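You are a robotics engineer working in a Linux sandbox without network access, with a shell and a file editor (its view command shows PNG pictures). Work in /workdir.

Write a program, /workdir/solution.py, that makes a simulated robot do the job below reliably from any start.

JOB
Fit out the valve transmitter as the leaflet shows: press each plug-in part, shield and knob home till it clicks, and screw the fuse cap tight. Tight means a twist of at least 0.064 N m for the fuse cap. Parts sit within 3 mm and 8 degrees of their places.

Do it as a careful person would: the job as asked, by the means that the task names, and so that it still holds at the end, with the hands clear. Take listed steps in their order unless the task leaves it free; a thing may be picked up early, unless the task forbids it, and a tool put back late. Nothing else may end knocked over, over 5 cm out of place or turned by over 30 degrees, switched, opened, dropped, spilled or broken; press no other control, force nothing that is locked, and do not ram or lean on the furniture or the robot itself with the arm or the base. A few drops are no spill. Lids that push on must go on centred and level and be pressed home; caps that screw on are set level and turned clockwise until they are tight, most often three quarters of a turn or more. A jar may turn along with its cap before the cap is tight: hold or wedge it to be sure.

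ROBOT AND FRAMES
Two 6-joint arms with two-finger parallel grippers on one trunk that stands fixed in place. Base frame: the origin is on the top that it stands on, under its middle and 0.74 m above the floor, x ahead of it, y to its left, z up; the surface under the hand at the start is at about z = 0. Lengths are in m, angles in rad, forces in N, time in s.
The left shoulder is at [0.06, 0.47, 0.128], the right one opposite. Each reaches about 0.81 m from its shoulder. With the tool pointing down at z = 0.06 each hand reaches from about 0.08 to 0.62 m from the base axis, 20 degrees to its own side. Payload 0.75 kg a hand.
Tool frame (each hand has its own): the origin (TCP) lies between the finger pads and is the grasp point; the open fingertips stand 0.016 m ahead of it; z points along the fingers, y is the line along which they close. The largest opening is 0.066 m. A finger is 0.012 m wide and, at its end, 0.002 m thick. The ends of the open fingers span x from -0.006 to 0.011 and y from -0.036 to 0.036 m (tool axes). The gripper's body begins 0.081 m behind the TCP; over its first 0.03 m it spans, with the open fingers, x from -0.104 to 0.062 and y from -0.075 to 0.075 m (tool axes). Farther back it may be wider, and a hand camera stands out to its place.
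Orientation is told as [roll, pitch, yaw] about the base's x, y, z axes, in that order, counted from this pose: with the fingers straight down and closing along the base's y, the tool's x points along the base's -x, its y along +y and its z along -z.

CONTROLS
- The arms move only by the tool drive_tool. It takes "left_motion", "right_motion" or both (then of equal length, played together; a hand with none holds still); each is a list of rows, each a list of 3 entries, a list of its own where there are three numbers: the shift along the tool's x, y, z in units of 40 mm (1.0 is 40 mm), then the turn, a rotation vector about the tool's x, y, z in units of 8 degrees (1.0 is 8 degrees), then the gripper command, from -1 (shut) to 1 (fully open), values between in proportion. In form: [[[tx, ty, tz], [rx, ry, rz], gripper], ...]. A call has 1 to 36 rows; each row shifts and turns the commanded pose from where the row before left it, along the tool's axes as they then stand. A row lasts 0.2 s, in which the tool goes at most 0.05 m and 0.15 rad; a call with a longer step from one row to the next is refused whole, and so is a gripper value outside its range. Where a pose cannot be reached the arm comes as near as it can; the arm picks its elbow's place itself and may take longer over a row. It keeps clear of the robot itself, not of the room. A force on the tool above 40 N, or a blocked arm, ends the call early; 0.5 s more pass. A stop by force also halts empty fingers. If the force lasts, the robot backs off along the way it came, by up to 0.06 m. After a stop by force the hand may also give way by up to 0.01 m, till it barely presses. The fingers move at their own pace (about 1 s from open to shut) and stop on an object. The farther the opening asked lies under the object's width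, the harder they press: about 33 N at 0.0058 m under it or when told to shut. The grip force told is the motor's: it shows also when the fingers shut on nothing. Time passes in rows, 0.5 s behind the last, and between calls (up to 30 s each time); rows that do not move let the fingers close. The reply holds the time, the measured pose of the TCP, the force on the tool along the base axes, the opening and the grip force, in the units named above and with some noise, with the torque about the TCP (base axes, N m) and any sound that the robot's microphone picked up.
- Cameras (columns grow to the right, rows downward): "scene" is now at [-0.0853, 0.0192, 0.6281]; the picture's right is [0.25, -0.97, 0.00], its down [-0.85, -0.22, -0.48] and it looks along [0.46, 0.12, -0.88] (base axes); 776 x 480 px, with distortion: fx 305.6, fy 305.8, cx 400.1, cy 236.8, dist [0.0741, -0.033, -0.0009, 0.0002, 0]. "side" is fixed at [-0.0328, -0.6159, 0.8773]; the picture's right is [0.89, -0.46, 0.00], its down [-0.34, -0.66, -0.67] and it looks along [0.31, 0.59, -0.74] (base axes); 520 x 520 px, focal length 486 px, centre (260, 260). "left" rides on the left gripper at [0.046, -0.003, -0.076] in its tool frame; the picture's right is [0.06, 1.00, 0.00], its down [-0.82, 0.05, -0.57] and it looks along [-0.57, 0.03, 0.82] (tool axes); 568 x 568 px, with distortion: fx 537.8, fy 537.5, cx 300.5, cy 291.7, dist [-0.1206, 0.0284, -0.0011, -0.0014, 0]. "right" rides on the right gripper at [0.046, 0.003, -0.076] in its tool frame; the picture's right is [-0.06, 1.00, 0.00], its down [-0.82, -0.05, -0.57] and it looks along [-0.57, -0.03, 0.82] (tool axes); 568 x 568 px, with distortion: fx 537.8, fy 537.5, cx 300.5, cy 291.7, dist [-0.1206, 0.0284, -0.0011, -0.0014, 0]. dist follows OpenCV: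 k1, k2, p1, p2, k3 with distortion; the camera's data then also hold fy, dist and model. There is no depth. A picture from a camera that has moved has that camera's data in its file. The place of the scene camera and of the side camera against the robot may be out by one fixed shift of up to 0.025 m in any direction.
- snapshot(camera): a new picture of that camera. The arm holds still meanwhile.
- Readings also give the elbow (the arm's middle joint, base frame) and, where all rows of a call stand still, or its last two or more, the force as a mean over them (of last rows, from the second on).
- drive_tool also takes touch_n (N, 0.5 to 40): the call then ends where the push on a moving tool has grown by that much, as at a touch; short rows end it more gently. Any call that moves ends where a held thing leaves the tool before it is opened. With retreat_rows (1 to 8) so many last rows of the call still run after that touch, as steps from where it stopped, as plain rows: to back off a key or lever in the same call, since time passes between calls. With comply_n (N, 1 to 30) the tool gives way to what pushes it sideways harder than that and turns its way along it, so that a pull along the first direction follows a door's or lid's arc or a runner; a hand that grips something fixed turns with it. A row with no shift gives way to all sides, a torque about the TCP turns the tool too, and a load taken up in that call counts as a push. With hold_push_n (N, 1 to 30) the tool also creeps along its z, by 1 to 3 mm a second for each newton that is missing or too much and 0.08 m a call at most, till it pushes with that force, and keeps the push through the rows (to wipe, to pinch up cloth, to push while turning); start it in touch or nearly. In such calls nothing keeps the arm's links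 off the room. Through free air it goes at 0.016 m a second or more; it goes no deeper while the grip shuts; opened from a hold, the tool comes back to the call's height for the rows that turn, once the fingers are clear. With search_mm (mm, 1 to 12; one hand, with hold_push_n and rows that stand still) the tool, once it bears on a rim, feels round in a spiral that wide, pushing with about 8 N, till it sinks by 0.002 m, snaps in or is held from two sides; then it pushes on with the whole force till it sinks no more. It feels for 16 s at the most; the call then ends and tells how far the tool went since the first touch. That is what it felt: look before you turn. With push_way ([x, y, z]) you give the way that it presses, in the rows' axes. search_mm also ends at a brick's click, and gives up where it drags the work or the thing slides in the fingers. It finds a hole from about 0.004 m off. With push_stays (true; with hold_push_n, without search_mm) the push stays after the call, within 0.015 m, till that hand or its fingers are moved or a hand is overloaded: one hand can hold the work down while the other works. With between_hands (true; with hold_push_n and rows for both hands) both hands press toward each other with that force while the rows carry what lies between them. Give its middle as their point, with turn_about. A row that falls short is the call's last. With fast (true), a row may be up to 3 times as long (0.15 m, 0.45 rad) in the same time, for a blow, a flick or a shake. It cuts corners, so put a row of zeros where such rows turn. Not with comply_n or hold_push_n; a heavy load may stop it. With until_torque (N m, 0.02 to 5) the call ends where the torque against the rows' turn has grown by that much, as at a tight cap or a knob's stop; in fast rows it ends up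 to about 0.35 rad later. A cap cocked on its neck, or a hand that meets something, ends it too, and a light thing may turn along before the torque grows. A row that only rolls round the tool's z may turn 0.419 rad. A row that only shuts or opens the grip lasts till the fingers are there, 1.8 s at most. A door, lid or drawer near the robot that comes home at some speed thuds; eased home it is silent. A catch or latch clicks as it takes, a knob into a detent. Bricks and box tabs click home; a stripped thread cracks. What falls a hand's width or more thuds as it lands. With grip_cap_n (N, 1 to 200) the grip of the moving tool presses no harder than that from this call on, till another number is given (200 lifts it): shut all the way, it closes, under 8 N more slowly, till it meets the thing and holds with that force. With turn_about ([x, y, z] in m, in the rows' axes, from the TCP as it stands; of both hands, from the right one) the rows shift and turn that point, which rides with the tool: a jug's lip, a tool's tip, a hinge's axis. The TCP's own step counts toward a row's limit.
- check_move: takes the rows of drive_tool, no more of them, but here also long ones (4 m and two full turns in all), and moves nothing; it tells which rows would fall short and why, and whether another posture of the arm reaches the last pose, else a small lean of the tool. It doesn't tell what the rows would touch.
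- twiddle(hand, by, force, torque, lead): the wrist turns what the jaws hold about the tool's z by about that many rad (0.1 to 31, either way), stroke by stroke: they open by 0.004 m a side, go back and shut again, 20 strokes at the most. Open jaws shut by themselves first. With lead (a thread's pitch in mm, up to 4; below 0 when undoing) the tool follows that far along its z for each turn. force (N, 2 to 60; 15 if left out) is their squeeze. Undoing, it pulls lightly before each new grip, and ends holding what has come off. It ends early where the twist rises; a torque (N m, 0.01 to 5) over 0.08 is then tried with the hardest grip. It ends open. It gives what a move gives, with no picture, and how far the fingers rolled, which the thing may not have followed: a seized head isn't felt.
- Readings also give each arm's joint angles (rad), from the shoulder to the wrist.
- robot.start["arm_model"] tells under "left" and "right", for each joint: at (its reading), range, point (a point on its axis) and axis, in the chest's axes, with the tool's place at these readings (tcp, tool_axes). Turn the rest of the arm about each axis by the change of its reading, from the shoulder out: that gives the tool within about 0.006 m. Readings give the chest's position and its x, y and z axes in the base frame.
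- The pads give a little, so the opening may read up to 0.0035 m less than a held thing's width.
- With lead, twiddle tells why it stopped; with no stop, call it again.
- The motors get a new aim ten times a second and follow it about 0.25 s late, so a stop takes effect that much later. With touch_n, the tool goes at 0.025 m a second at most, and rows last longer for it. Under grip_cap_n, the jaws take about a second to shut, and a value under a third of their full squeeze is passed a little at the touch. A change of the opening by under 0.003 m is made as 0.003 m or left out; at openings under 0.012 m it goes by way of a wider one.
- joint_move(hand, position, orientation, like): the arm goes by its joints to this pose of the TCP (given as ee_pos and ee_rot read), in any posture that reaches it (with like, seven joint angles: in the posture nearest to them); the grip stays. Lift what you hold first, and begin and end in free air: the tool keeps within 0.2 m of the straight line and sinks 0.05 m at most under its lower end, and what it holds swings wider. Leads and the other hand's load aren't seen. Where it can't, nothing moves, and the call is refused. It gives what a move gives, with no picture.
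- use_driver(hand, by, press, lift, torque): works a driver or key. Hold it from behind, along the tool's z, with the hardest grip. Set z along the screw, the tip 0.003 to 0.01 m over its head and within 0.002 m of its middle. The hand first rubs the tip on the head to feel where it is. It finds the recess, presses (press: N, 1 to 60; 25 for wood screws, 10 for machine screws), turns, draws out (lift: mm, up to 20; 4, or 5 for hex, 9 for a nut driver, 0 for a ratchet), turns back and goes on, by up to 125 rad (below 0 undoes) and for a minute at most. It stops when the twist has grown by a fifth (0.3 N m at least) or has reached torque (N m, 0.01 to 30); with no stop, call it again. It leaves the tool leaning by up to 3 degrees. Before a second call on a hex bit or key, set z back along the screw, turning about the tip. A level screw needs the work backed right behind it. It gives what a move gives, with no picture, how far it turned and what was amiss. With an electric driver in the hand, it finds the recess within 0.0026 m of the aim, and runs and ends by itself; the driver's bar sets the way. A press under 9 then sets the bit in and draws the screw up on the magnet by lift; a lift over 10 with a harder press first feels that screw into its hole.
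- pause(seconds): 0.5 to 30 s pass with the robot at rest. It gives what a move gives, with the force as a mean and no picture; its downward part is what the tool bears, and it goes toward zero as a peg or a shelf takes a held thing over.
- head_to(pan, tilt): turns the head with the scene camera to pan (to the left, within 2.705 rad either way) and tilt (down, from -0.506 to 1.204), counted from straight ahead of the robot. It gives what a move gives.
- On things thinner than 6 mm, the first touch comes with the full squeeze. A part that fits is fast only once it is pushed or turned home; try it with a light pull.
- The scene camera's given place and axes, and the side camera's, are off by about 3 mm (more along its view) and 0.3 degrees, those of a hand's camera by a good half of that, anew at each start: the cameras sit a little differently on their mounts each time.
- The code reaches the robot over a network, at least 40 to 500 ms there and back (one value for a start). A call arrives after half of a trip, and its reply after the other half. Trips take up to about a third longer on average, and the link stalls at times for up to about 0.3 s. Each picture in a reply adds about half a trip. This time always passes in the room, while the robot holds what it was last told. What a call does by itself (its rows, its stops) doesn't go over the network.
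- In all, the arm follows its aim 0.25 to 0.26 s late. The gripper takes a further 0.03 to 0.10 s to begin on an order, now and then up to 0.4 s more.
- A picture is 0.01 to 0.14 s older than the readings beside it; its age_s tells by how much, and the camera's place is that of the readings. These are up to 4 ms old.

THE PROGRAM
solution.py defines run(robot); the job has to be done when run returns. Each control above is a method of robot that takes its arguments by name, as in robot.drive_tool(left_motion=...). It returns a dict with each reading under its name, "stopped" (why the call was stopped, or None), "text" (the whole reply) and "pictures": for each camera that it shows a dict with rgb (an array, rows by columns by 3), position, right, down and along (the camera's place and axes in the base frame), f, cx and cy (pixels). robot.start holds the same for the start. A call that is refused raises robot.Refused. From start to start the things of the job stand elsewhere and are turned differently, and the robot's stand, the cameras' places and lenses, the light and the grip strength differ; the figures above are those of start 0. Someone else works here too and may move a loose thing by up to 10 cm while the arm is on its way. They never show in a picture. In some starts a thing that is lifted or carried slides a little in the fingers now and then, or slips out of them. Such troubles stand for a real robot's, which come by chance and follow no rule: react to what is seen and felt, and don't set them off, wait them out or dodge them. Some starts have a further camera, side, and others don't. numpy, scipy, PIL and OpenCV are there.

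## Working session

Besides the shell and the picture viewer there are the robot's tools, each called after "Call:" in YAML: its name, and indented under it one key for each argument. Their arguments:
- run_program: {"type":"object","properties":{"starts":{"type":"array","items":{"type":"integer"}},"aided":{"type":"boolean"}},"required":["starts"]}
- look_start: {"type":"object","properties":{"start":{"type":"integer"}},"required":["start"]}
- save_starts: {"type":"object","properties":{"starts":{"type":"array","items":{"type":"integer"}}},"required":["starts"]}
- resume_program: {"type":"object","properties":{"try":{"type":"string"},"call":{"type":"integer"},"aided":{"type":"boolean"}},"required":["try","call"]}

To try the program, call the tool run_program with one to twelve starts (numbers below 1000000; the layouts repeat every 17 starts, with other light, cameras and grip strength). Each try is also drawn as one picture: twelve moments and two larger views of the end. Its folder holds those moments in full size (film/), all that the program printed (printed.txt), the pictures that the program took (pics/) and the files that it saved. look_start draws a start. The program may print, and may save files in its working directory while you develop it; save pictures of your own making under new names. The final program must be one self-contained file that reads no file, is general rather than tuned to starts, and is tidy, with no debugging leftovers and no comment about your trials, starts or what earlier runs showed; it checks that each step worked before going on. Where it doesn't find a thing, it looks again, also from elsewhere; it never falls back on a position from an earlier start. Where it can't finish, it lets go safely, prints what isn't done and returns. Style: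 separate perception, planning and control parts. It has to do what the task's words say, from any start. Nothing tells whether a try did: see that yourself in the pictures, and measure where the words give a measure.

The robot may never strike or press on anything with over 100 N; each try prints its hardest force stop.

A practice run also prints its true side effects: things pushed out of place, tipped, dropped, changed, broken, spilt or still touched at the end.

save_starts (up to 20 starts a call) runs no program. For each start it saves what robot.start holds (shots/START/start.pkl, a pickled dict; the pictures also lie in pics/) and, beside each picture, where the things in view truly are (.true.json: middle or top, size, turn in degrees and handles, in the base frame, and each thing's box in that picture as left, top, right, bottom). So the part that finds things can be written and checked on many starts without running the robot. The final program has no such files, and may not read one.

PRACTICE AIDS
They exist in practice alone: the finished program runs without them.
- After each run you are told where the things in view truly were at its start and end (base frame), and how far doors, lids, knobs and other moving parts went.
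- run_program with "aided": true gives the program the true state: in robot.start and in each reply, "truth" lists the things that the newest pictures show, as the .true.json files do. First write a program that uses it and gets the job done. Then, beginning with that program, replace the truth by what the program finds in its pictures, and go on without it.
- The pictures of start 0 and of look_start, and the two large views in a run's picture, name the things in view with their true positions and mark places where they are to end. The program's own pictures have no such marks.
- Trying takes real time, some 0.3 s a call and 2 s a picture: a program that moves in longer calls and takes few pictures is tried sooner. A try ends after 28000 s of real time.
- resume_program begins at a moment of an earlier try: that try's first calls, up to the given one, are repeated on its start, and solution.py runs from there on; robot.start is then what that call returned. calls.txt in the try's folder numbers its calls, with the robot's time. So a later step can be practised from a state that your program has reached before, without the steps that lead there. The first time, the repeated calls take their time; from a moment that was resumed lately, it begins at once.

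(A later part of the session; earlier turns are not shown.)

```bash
            move = self.planner.next_move(self.open_seats)
            if move is None:
                trace("NO MOVE")
                self.planner.setbacks.clear()
                self.crew.search()
                continue
            trace("MOVE", move)
            try:
                Handling(self.crew, self.planner, move).carry_out()
            except Trouble as trouble:
                trace("TROUBLE", trouble)
                continue
            if move.part.posture == "fitted":
                return move.part
        raise Trouble("the %s could not be fitted" % seat.kind)

    def fit_all(self):
        while self.open_seats:
            trace("STEP", self)
            part = self.fill(self.open_seats[0])
            if part.kind.name == "fuse cap":
                tighten_cap(self.crew, part)
            self.open_seats.pop(0)

    def stand_down(self):
        for side in SIDES:
            try:
                self.crew.park(side)
            except Trouble as trouble:
                print(trouble)


def run(robot):
    job = Job(robot)
    try:
        job.survey()
        job.fit_all()
    except (Trouble, robot.Refused) as trouble:
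        print("Stopped: %s." % trouble)
        print("Not done: " + ", ".join(seat.kind for seat in job.open_seats))
    job.stand_down()
EOF
cat > dev/job.py <<'EOF'
import sys,pickle,os,traceback;sys.path.insert(0,'/workdir/dev')
_N=[0,0,None];_run=run;_t0=_time.process_time()
class _Rec:
    def __init__(s,robot):s.r=robot;s.Refused=robot.Refused;s.start=robot.start
    def __getattr__(s,n):
        f=getattr(s.r,n)
        def g(**kw):
            _N[0]+=1;r=f(**kw);_N[2]=r.get('time',_N[2]);return r
        return g
_trace=trace
def _pack(p):return dict(jpg=cv2.imencode('.png',p.rgb)[1] if False else None,n=p.n,pose=p.pose,side=p.side,read_q=p.read_q,opening=p.opening,table=p.table,lens=p.lens,dist=p.distortion)
_init=Picture.__init__
def _pinit(s,*a,**k):_init(s,*a,**k);s.n=_N[0]
Picture.__init__=_pinit
def trace(*a):
    if a[0]=='PIC':
        for p in a[2]:
            im=(255*(p.rgb/255)**0.7).astype('u1');im[p.blocked]=im[p.blocked]//2+np.array([0,0,60],'u1')
            for (o,W),col in zip(a[3],((0,255,0),(255,0,255),(255,255,0))):
                if o is not None:
                    for u in edge_samples(p,o,W)[1]:cv2.circle(im,tuple(np.round(u*16).astype(int)),14,col,-1,cv2.LINE_AA,4)
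            cv2.imwrite('o%04d_%s.jpg'%(p.n,a[1]),im[...,::-1])
            pickle.dump((_pack(p),a[1],[W for _,W in a[3]],_N[1]),open('pics.pkl','ab'))
    elif a[0]=='MOVE':
        m=a[1];g=m.grasp;_N[1]=m.part.kind.name
        _trace('MOVE #%d t=%s'%(_N[0],_N[2]),m.part.kind.name,m.part.posture,m.part.middle*1e3,m.side,'tau',int(round(np.degrees(np.arctan2(g[2,0],-g[2,2])))),g[:3,3]*1e3,'->',m.place.posture,m.end.pose[:3,3]*1e3,'cost',m.cost,m.start.opening*1e3,m.end.opening*1e3,'cpu %.0f'%(_time.process_time()-_t0))
    elif a[0]=='STEP':
        j=a[1];b=j.bench;c=b.calibration;n=19-len(j.open_seats);_N[1]=j.open_seats[0].kind;_trace('STEP',n,j.open_seats[0].kind,'#%d'%_N[0])
        pickle.dump(dict(call=_N[0],n=n,mounts=c.given_mounts,first=c.first_chassis,numbers=c.numbers,leaflet=b.leaflet,table=b.table_colours,parts=[(p.kind.name,p.pose,p.posture,p.score,p.sure) for p in b.parts],arms={s:(r.lags,r.lag_doubt,r.aim,r.grip) for s,r in j.crew.arms.items()}),open('state%d.pkl'%n,'wb'))
    else:_trace(*a)
def restore(j,robot,path):
    d=pickle.load(open('/workdir/runs/'+path,'rb'));b=j.bench;_N[0]=d['call']
    b.calibration=Calibration(d['mounts'],d['first']);b.calibration.adopt(d['numbers']);b.leaflet=d['leaflet'];b.table_colours=d['table'];b.surveyed=True
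    b.parts=[Part(KINDS[p[0]],*p[1:]) for p in d['parts']];j.open_seats=leaflet_steps()[d['n']:]
    for s,r in j.crew.arms.items():
        r.lags,r.lag_doubt,r.aim,r.grip=d['arms'][s];r.offsets=b.calibration.offsets[s];r.kinematics=b.calibration.kinematics[s];j.crew.snap(s)
def run(robot):
    robot=_Rec(robot);R=open('/workdir/dev/resume.txt').read().split() if os.path.exists('/workdir/dev/resume.txt') else []
    if R:
        Job.survey=lambda j:restore(j,robot,R[0])
        if len(R)>1:
            sv=Job.survey
            def survey(j):sv(j);j.open_seats=[leaflet_steps()[int(i)] for i in R[1:]]
            Job.survey=survey
    try:_run(robot)
    except Exception:_trace(traceback.format_exc());print('CRASH',traceback.format_exc()[-300:])
    _trace('END #%d'%_N[0],_N[2],'cpu %.0f'%(_time.process_time()-_t0))
EOF
python - <<'EOF'
p='/workdir/src/u_handle.py';s=open(p).read()
s=s.replace("((self.part.solids()[0].pose[Z, 3] * 0 + 0.014, 0.3), (0.005, 0.15), (0.0, 0.1))","((max(start.rise - 0.009, 0.014), 0.3), (0.014, 0.2), (0.005, 0.15), (0.0, 0.1))")
s=s.replace('''            stopped = arm.go_straight(shift(z=height) @ tool, pace, height > 0.01)
            if height > 0.01:
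                arm.settle''','''            stopped = arm.go_straight(shift(z=height) @ tool, pace, height > 0.02)
            if height > 0.02:
                arm.settle''')
s=s.replace('''        for height in np.linspace(place.lift, rim, int((place.lift - rim) / 0.011) + 1)[::-1][::-1] + 0.003:
            if place.lift - rim < 0.011:
                height = rim + 0.003
''','''        for height in np.linspace(rim, place.lift, int((place.lift - rim) / 0.011) + 1)[::-1] + 0.003:
''')
open(p,'w').write(s)
EOF
rm -f dev/resume.txt; export OMP_NUM_THREADS=1 OPENBLAS_NUM_THREADS=1; python dev/build.py dev/job.py; python -m pyflakes solution.py 2>&1 | head; python -c "
import ast;ast.parse(open('solution.py').read())"
```

```text
/dev/vda        252G  5.9G   76G   8% /
1.7G	runs
python3.13: No module named pyflakes
```

```bash
cd /workdir && wc -l src/*.py dev/job.py
```

```text
   115 src/a_geometry.py
   123 src/b_robot.py
    99 src/c_outline.py
   103 src/d_chassis.py
   227 src/e_parts.py
   199 src/f_vision.py
   129 src/h_calibration.py
   280 src/i_detect.py
    81 src/k_bench.py
   155 src/m_paths.py
   100 src/n_views.py
   137 src/o_grasps.py
   176 src/p_routes.py
   175 src/r_arm.py
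   174 src/t_crew.py
   337 src/u_handle.py
    82 src/w_job.py
    47 dev/job.py
  2739 total
```

```bash
cd /workdir && cat src/u_handle.py src/w_job.py dev/job.py
```

```text
# ======================================================================
# Control: taking a part up and putting it down
# ======================================================================

ON_TABLE = (0.003, 0.003, 0.0008, 0.008, 0.008, 0.04)
IN_RACK = (0.002, 0.002, 0.0008, 0.1, 0.1, 0.06)
IN_HAND = (0.0012, 0.0012, 0.0005, 0.01, 0.01, 0.02)
HAND_SLACK = np.array([0.0001] * 3 + [0.0005] * 3)
LEAST_EVIDENCE = 0.3
FULL_GRIP = 200
FORCE_STEP, RIM_FORCE, HOME_FORCE = 3, 12, 30
# Where to try next, in mm from the middle of a socket, when a part lands on its rim.
SECOND_TRIES = [(0, 0), (0, 0), (1.3, 0), (-1.3, 0), (0, 1.3), (0, -1.3), (1.6, 1.6), (-1.6, -1.6), (1.6, -1.6), (-1.6, 1.6)]


def is_near(pose, other, distance, angle):
    change = to_vector(inverse(pose) @ other)
    return np.linalg.norm(change[:3]) < distance and np.linalg.norm(change[3:]) < angle


def squeezed(kind, held):
    """A part's pose in the tool frame once the pads have squared it up and brought it to the middle."""
    centre = (held @ (0, 0, inverse(held)[Z, 3], 1))[:3]
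    if kind.is_round:
        held = aligned(held, Z, unit(held[:3, Z] * (1, 0, 1)), centre)
    else:
        across = np.abs(held[Y, :3]).argmax()
        held = aligned(held, across, np.array([0, np.sign(held[Y, across]), 0]), centre)
    return shift(y=-centre[Y]) @ held


class Handling:
    """Carries out one move."""

    def __init__(self, crew, planner, move):
        self.crew, self.bench, self.planner, self.move = crew, crew.bench, planner, move
        self.side, self.arm, self.part, self.kind = move.side, crew.arms[move.side], move.part, move.part.kind
        self.held = None        # the part's pose in the tool frame

    def carry_out(self):
        try:
            tool = self.find_grasp()
            if tool is not None:
                self.take(tool)
                self.deliver()
        except Trouble:
            self.back_out()
            raise

    def fail(self, tool, reason):
        self.planner.setbacks.append((self.side, tool))
        raise Trouble(reason % self.kind.name)

    def go(self, tool, load=NO_LOAD, without=()):
        goal = self.arm.kinematics.joints(tool)
        if np.isnan(goal).any():
            raise Trouble("the %s arm does not reach" % self.side)
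        self.crew.travel(self.side, goal, load, without)

    def rise(self, height, pace=0.3):
        self.arm.go_straight(shift(z=height) @ self.arm.tool, pace)

    # ---- taking up

    def find_grasp(self):
        """Looks at the part from just before the grasp; gives the tool pose for it, or None if the part has moved."""
        move, part, expected = self.move, self.part, self.move.start.pose
        self.crew.park(OTHER_SIDE[self.side])
        view, opening = view_before_grasp(self.crew.space(self.side, (), 0.0), self.bench.calibration.mounts[self.side],
                                          expected @ move.grasp, move.start.rise, part.middle, move.start.opening)
        try:
            self.arm.open_to(min(self.arm.opening, opening))
            self.crew.travel(self.side, view)
        except Trouble:
            self.fail(expected @ move.grasp, "there is no way to the %s")
        self.arm.open_to(opening)
        picture, screens = self.crew.snap(self.side), self.bench.screens_round(part)
        spread = IN_RACK if part.posture == "racked" else ON_TABLE
        pose, evidence = track(picture, self.kind, expected, shift(*part.middle), screens, spread)
        score = likeness(self.kind, [picture], [pose], screens)
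        trace("   before grasp", evidence, score, to_vector(inverse(expected) @ pose) * 1e3)
        trace("PIC", "pre", [picture], [(self.kind.outline, pose)])
        if len(edge_samples(picture, self.kind.outline, expected, screens)[0]) < 20:
            return expected @ move.grasp
        if evidence < LEAST_EVIDENCE or score < 0.12:
            self.bench.lose(part, part.middle)
            return None
        part.pose = pose
        return pose @ move.grasp if is_near(expected @ move.grasp, pose @ move.grasp, 0.004, 0.09) else None

    def take(self, tool):
        arm, start = self.arm, self.move.start
        arm.open_to(start.opening)
        above = shift(z=start.rise) @ tool
        if not is_near(arm.tool, above, 0.008, 0.15):
            self.go(above)
        for height, pace in ((max(start.rise - 0.009, 0.014), 0.3), (0.014, 0.2), (0.005, 0.15), (0.0, 0.1)):
            stopped = arm.go_straight(shift(z=height) @ tool, pace, height > 0.02)
            if height > 0.02:
                arm.settle(shift(z=height) @ tool, tolerance=0.0012, tries=3)
            if stopped or arm.miss(shift(z=height) @ tool, np.zeros(3))[Z] > 0.0035:
                self.rise(start.rise - height)
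                self.fail(tool, "the fingers do not get down to the %s")
        arm.settle(tool, tolerance=0.0013, tries=2)
        arm.set_grip(0, grip_cap_n=FULL_GRIP)
        trace("   shut", arm.opening * 1e3, self.move.width * 1e3, arm.miss(tool, np.zeros(3)) * 1e3)
        if not self.move.width - 0.0045 < arm.opening < self.move.width + 0.002:
            arm.set_grip(start.opening)
            self.rise(start.rise)
            self.fail(tool, "the fingers have missed the %s")
        self.held = squeezed(self.kind, inverse(arm.tool) @ self.part.pose)
        arm.go_straight(above, 0.25)
        self.measure_held()

    def is_holding(self):
        return self.held is not None and self.arm.opening > self.move.width - 0.0055

    def measure_held(self):
        """Sees how the part sits in the fingers; gives the picture."""
        if not self.is_holding():
            raise Trouble("the %s has slipped out of the fingers" % self.kind.name)
        tool, picture = self.arm.tool, self.crew.snap(self.side)
        plane = tool @ shift(z=0.007) @ spin(X, np.pi / 2)
        pose, evidence = track(picture, self.kind, tool @ self.held, plane, (), IN_HAND, HAND_SLACK)
        trace("   in hand", evidence, to_vector(inverse(tool @ self.held) @ pose) * 1e3, self.arm.opening * 1e3)
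        trace("PIC", "held", [picture], [(self.kind.outline, pose)])
        if evidence > LEAST_EVIDENCE:
            self.held = inverse(tool) @ pose
        return picture

    # ---- putting down

    def tool_over(self, pose, height):
        return shift(z=height) @ pose @ inverse(self.held)

    def height_over(self, pose):
        return (self.arm.tool @ self.held)[Z, 3] - pose[Z, 3]

    def adapt(self):
        """Changes the plan if the part sits too far from how it was to be held; says whether it had to."""
        grasp = inverse(self.held)
        if is_near(self.move.grasp, grasp, 0.003, 0.07):
            return False
        trace("   ADAPT", to_vector(inverse(self.move.grasp) @ grasp) * 1e3)
        self.move = self.planner.redirect(self.move, grasp, [self.move.place]) or self.way_to_table()
        return True

    def way_to_table(self):
        places = [place for place in self.planner.resting_places(self.part) if place.posture != "racked"]
        for drop in (0, 0.004, 0.01, 0.02):
            raised = [replace(place, pose=shift(z=drop) @ place.pose, slant=0.3) for place in places]
            move = self.planner.redirect(self.move, inverse(self.held), raised) if places else None
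            if move:
                return move
        raise Trouble("there is nowhere to put the %s" % self.kind.name)

    def bring_over(self):
        """Carries the part to above its place; gives the picture taken there."""
        self.adapt()
        for _ in range(4):
            end = self.move.end
            try:
                self.go(self.tool_over(end.pose, self.move.place.lift + 0.016 if self.move.place.lift else LEAST_RISE),
                        part_balls(self.kind, self.held), [self.part])
            except Trouble:
                self.fail(self.tool_over(end.pose, 0), "the %s does not get to its place")
            picture = self.measure_held()
            if not self.adapt():
                return picture
        raise Trouble("the %s keeps sliding in the fingers" % self.kind.name)

    def deliver(self):
        for attempt, (x, y) in enumerate(SECOND_TRIES):
            picture = self.bring_over()
            place, target = self.move.place, self.move.end.pose
            if not place.lift:
                return self.set_down(target)
            aim = shift(x * MM, y * MM) @ self.chassis_error(picture) @ target
            if self.lower_in(aim, place, RIM_FORCE + 2 * FORCE_STEP * (attempt > 0)):
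                return self.let_go(target, place.posture)
            self.rise(place.lift + 0.016 - self.height_over(target), 0.2)
        self.part.sure = False
        self.fail(self.tool_over(self.move.end.pose, 0), "the %s does not go in")

    def chassis_error(self, picture):
        """By how much the chassis shows away from where it is thought to be, round the place."""
        screens = [(part.kind.outline, part.pose) for part in self.bench.parts if part.posture == "fitted"]
        screens.append((self.kind.outline, self.arm.tool @ self.held))
        fit = fit_outline(picture, CHASSIS_OUTLINE, self.bench.chassis, [0.0007] * 3 + [0.002] * 3, (3, 2, 1.5, 1), screens)
        target = self.move.end.pose
        error = (fit.pose @ inverse(self.bench.chassis) @ target - target)[:2, 3]
        trace("   chassis", error * 1e3, fit.agreement, fit.count)
        sound = self.move.place.seat and fit.count > 100 and fit.agreement > 0.6 and np.linalg.norm(error) < 0.002
        return shift(*error) if sound else np.eye(4)

    def set_down(self, target):
        for height, pace in ((0.02, 0.3), (0.008, 0.2), (0.0, 0.1)):
            stopped = self.arm.go_straight(self.tool_over(target, height), pace, height > 0.01)
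            if stopped or self.height_over(target) > height + 0.004:
                self.rise(LEAST_RISE - height)
                self.fail(self.tool_over(target, 0), "something is under the %s")
        miss = (self.arm.tool @ self.held - target)[:2, 3]
        resting = shift(*miss, -target[Z, 3] + resting_pose(self.kind, self.move.place.posture)[Z, 3]) @ target
        self.let_go(resting, self.move.place.posture)

    def lower_in(self, target, place, rim_force):
        """Lowers the part into its socket or hole, and presses it home if it is to click; says whether it went in."""
        arm, seat = self.arm, place.seat
        rim = seat.depth if seat else place.lift - self.kind.pins * MM
        clicks = bool(seat and seat.clicks)
        # A cooler is let go as soon as it is on its valve, which a hand leaning on it would lever out of its socket.
        enough = rim - 0.0035 if self.kind.name == "cooler" else 0.0015
        arm.sounds.clear()
        for height in np.linspace(rim, place.lift, int((place.lift - rim) / 0.011) + 1)[::-1] + 0.003:
            tool = self.tool_over(target, height)
            if arm.go_straight(tool, 0.15, True) or self.height_over(target) > height + 0.004:
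                return False
            arm.settle(tool, self.held[:3, 3], tries=5 if height < rim + 0.004 else 1)
        trace("   hover", to_vector(inverse(target) @ arm.tool @ self.held) * 1e3)
        force, height = 0, self.height_over(target)
        while self.is_holding() and "snap" not in "".join(arm.sounds) and (clicks or height > enough):
            near_home = clicks and height < min(rim - 0.003, 0.006)
            if force > (HOME_FORCE if near_home else rim_force * (self.kind.name != "cooler")):
                break
            if force == 0 and height > enough + 0.001 * clicks + 0.0005:
                step = 0.006 if height > rim else 0.009
                arm.go_straight(self.tool_over(target, max(height - step, enough - 0.0015 * (not clicks))), 0.11)
            else:
                arm.push(self.tool_over(target, height - 0.0015), target[:3, 3], force)
            before, height = height, self.height_over(target)
            trace("   sink", force, to_vector(inverse(target) @ arm.tool @ self.held) * 1e3, np.array(arm.reply[self.side + "_force"]))
            force += FORCE_STEP * (before - height < 0.001)
        arm.ease_off()
        if not self.is_holding():
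            raise Trouble("the %s has slipped out of the fingers" % self.kind.name)
        return "snap" in "".join(arm.sounds) if clicks else height < enough + 0.001

    def let_go(self, pose, posture):
        self.arm.set_grip(self.move.end.opening)
        self.held = None
        self.part.pose, self.part.posture = pose, posture
        self.rise(self.move.end.rise)
        trace("PIC", "after", [self.crew.snap(self.side)], [(self.kind.outline, pose)])

    def back_out(self):
        """After trouble: puts down what the hand still holds, or notes where it was lost."""
        if self.held is None:
            return
        for _ in range(3):
            if not self.is_holding():
                break
            try:
                self.move = self.way_to_table()
                self.bring_over()
                return self.set_down(self.move.end.pose)
            except Trouble:
                continue
        self.bench.lose(self.part, self.arm.tool[:3, 3])
        self.arm.set_grip(self.move.width + 0.008)
        self.rise(0.02)


# ======================================================================
# Control: screwing the fuse cap tight
# ======================================================================

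CAP_GRIP = 20
CAP_HOLD = 0.031
CAP_STEP = 0.15
CAP_PUSH = 2
CAP_STROKES = 6
# The twist as it is read, with the wrist's own friction in it, at which the cap is well past tight.
TIGHT_TWIST = 0.17


def cap_stroke(space, cap, opening):
    """The posture with the hand straight above the cap, and the range through which the wrist can roll there."""
    q = space.kinematics.joints(cap.pose @ shift(z=CAP_HOLD) @ FINGERS_DOWN)
    rolls = np.arange(-2.85, 2.86, 0.05)
    postures = np.c_[np.tile(q[:5], (len(rolls), 1)), rolls]
    free = np.r_[False, space.clearance(postures, opening) > 0, False]
    starts, ends = np.flatnonzero(free[1:] & ~free[:-1]), np.flatnonzero(free[:-1] & ~free[1:])
    if not len(starts):
        return q, 0.0, 0.0
    longest = (ends - starts).argmax()
    return q, rolls[starts[longest]], rolls[ends[longest] - 1]


def turn_cap(arm, q, last_roll, axis):
    """Rolls the wrist on from a posture, bearing down lightly; gives the angle turned and whether the cap is tight."""
    first_roll, twists = q[5], [0.0]
    while q[5] + CAP_STEP < last_roll:
        tool = arm.kinematics.tool(q) @ spin(Z, CAP_STEP)
        tool[Z, 3] = arm.tool[Z, 3] - 0.0003
        q = arm.kinematics.joints(tool)
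        if arm.push(tool, axis, CAP_PUSH, rolling=True):
            break
        twists.append(arm.reply[arm.side + "_torque"][Z])
        if twists[-1] > TIGHT_TWIST and twists[-1] + twists[-2] > 1.6 * TIGHT_TWIST:
            trace("   twists", np.array(twists) * 100)
            return q[5] - first_roll, True
    trace("   twists", np.array(twists) * 100)
    return q[5] - first_roll, False


def tighten_cap(crew, cap):
    """Turns the cap clockwise, stroke by stroke, until it is found tight again on a fresh grip."""
    opening = HOLDS["fuse cap"][2][0] * MM + 0.007
    strokes = {side: cap_stroke(crew.space(side, [cap], 0.0, PARKED[OTHER_SIDE[side]]), cap, opening) for side in SIDES}
    side = max(SIDES, key=lambda s: strokes[s][2] - strokes[s][1])
    arm, (q, first_roll, last_roll) = crew.arms[side], strokes[side]
    trace("cap stroke", side, first_roll, last_roll)
    if last_roll - first_roll < 1:
        raise Trouble("there is no room to turn the fuse cap")
    start = arm.kinematics.tool(np.r_[q[:5], first_roll])
    crew.park(OTHER_SIDE[side])
    arm.open_to(opening)
    was_tight = False
    for _ in range(int(CAP_STROKES * 5.7 / (last_roll - first_roll))):
        crew.travel(side, arm.kinematics.joints(shift(z=0.03) @ start))
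        arm.go_straight(start, 0.2, True)
        arm.settle(start, np.array([0, 0, 0.008]), 0.0007)
        arm.set_grip(0, grip_cap_n=CAP_GRIP)
        if abs(arm.opening - opening + 0.0085) > 0.003:
            arm.set_grip(opening, grip_cap_n=FULL_GRIP)
            arm.go_straight(shift(z=0.03) @ arm.tool, 0.3)
            break
        turned, tight = turn_cap(arm, arm.kinematics.joints(start), last_roll, cap.pose[:3, 3])
        arm.ease_off()
        arm.set_grip(opening, grip_cap_n=FULL_GRIP)
        arm.go_straight(shift(z=0.03) @ arm.tool, 0.3)
        if tight and was_tight and turned < 1:
            return
        was_tight = tight
    raise Trouble("the fuse cap does not get tight")


# ======================================================================
# The job
# ======================================================================

MOST_MOVES = 14
MOST_SEARCHES = 3


class Job:
    def __init__(self, robot):
        self.crew = Crew(robot)
        self.bench = self.crew.bench
        self.planner = Planner(self.bench)
        self.open_seats = leaflet_steps()

    def survey(self):
        self.crew.find_fixtures()
        self.crew.search(earlier=self.crew.calibrate())

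    def find(self, name):
        """Makes sure that the parts gone missing are found again, and that one of a kind is at hand."""
        bench = self.bench
        while bench.last_seen:
            self.crew.search(bench.last_seen.pop())
        for _ in range(MOST_SEARCHES):
            if any(part.kind.name == name for part in bench.loose_parts()):
                return
            self.crew.search()
        raise Trouble("no %s is to be found" % name)

    def fill(self, seat):
        """Brings a part to the seat, moving it or others about as it takes."""
        for _ in range(MOST_MOVES):
            self.find(seat.kind)
            doubtful = [part for part in self.bench.loose_parts() if part.kind.name == seat.kind and not part.sure]
            for part in doubtful:
                self.crew.examine(part)
            if self.bench.last_seen:
                continue
            move = self.planner.next_move(self.open_seats)
            if move is None:
                trace("NO MOVE")
                self.planner.setbacks.clear()
                self.crew.search()
                continue
            trace("MOVE", move)
            try:
                Handling(self.crew, self.planner, move).carry_out()
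            except Trouble as trouble:
                trace("TROUBLE", trouble)
                continue
            if move.part.posture == "fitted":
                return move.part
        raise Trouble("the %s could not be fitted" % seat.kind)

    def fit_all(self):
        while self.open_seats:
            trace("STEP", self)
            part = self.fill(self.open_seats[0])
            if part.kind.name == "fuse cap":
                tighten_cap(self.crew, part)
            self.open_seats.pop(0)

    def stand_down(self):
        for side in SIDES:
            try:
                self.crew.park(side)
            except Trouble as trouble:
                print(trouble)


def run(robot):
    job = Job(robot)
    try:
        job.survey()
        job.fit_all()
    except (Trouble, robot.Refused) as trouble:
        print("Stopped: %s." % trouble)
        print("Not done: " + ", ".join(seat.kind for seat in job.open_seats))
    job.stand_down()
import sys,pickle,os,traceback;sys.path.insert(0,'/workdir/dev')
_N=[0,0,None];_run=run;_t0=_time.process_time()
class _Rec:
    def __init__(s,robot):s.r=robot;s.Refused=robot.Refused;s.start=robot.start
    def __getattr__(s,n):
        f=getattr(s.r,n)
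        def g(**kw):
            _N[0]+=1;r=f(**kw);_N[2]=r.get('time',_N[2]);return r
        return g
_trace=trace
def _pack(p):return dict(jpg=cv2.imencode('.png',p.rgb)[1] if False else None,n=p.n,pose=p.pose,side=p.side,read_q=p.read_q,opening=p.opening,table=p.table,lens=p.lens,dist=p.distortion)
_init=Picture.__init__
def _pinit(s,*a,**k):_init(s,*a,**k);s.n=_N[0]
Picture.__init__=_pinit
def trace(*a):
    if a[0]=='PIC':
        for p in a[2]:
            im=(255*(p.rgb/255)**0.7).astype('u1');im[p.blocked]=im[p.blocked]//2+np.array([0,0,60],'u1')
            for (o,W),col in zip(a[3],((0,255,0),(255,0,255),(255,255,0))):
                if o is not None:
                    for u in edge_samples(p,o,W)[1]:cv2.circle(im,tuple(np.round(u*16).astype(int)),14,col,-1,cv2.LINE_AA,4)
            cv2.imwrite('o%04d_%s.jpg'%(p.n,a[1]),im[...,::-1])
            pickle.dump((_pack(p),a[1],[W for _,W in a[3]],_N[1]),open('pics.pkl','ab'))
    elif a[0]=='MOVE':
        m=a[1];g=m.grasp;_N[1]=m.part.kind.name
        _trace('MOVE #%d t=%s'%(_N[0],_N[2]),m.part.kind.name,m.part.posture,m.part.middle*1e3,m.side,'tau',int(round(np.degrees(np.arctan2(g[2,0],-g[2,2])))),g[:3,3]*1e3,'->',m.place.posture,m.end.pose[:3,3]*1e3,'cost',m.cost,m.start.opening*1e3,m.end.opening*1e3,'cpu %.0f'%(_time.process_time()-_t0))
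    elif a[0]=='STEP':
        j=a[1];b=j.bench;c=b.calibration;n=19-len(j.open_seats);_N[1]=j.open_seats[0].kind;_trace('STEP',n,j.open_seats[0].kind,'#%d'%_N[0])
        pickle.dump(dict(call=_N[0],n=n,mounts=c.given_mounts,first=c.first_chassis,numbers=c.numbers,leaflet=b.leaflet,table=b.table_colours,parts=[(p.kind.name,p.pose,p.posture,p.score,p.sure) for p in b.parts],arms={s:(r.lags,r.lag_doubt,r.aim,r.grip) for s,r in j.crew.arms.items()}),open('state%d.pkl'%n,'wb'))
    else:_trace(*a)
def restore(j,robot,path):
    d=pickle.load(open('/workdir/runs/'+path,'rb'));b=j.bench;_N[0]=d['call']
    b.calibration=Calibration(d['mounts'],d['first']);b.calibration.adopt(d['numbers']);b.leaflet=d['leaflet'];b.table_colours=d['table'];b.surveyed=True
    b.parts=[Part(KINDS[p[0]],*p[1:]) for p in d['parts']];j.open_seats=leaflet_steps()[d['n']:]
    for s,r in j.crew.arms.items():
        r.lags,r.lag_doubt,r.aim,r.grip=d['arms'][s];r.offsets=b.calibration.offsets[s];r.kinematics=b.calibration.kinematics[s];j.crew.snap(s)
def run(robot):
    robot=_Rec(robot);R=open('/workdir/dev/resume.txt').read().split() if os.path.exists('/workdir/dev/resume.txt') else []
    if R:
        Job.survey=lambda j:restore(j,robot,R[0])
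        if len(R)>1:
            sv=Job.survey
            def survey(j):sv(j);j.open_seats=[leaflet_steps()[int(i)] for i in R[1:]]
            Job.survey=survey
    try:_run(robot)
    except Exception:_trace(traceback.format_exc());print('CRASH',traceback.format_exc()[-300:])
    _trace('END #%d'%_N[0],_N[2],'cpu %.0f'%(_time.process_time()-_t0))
```

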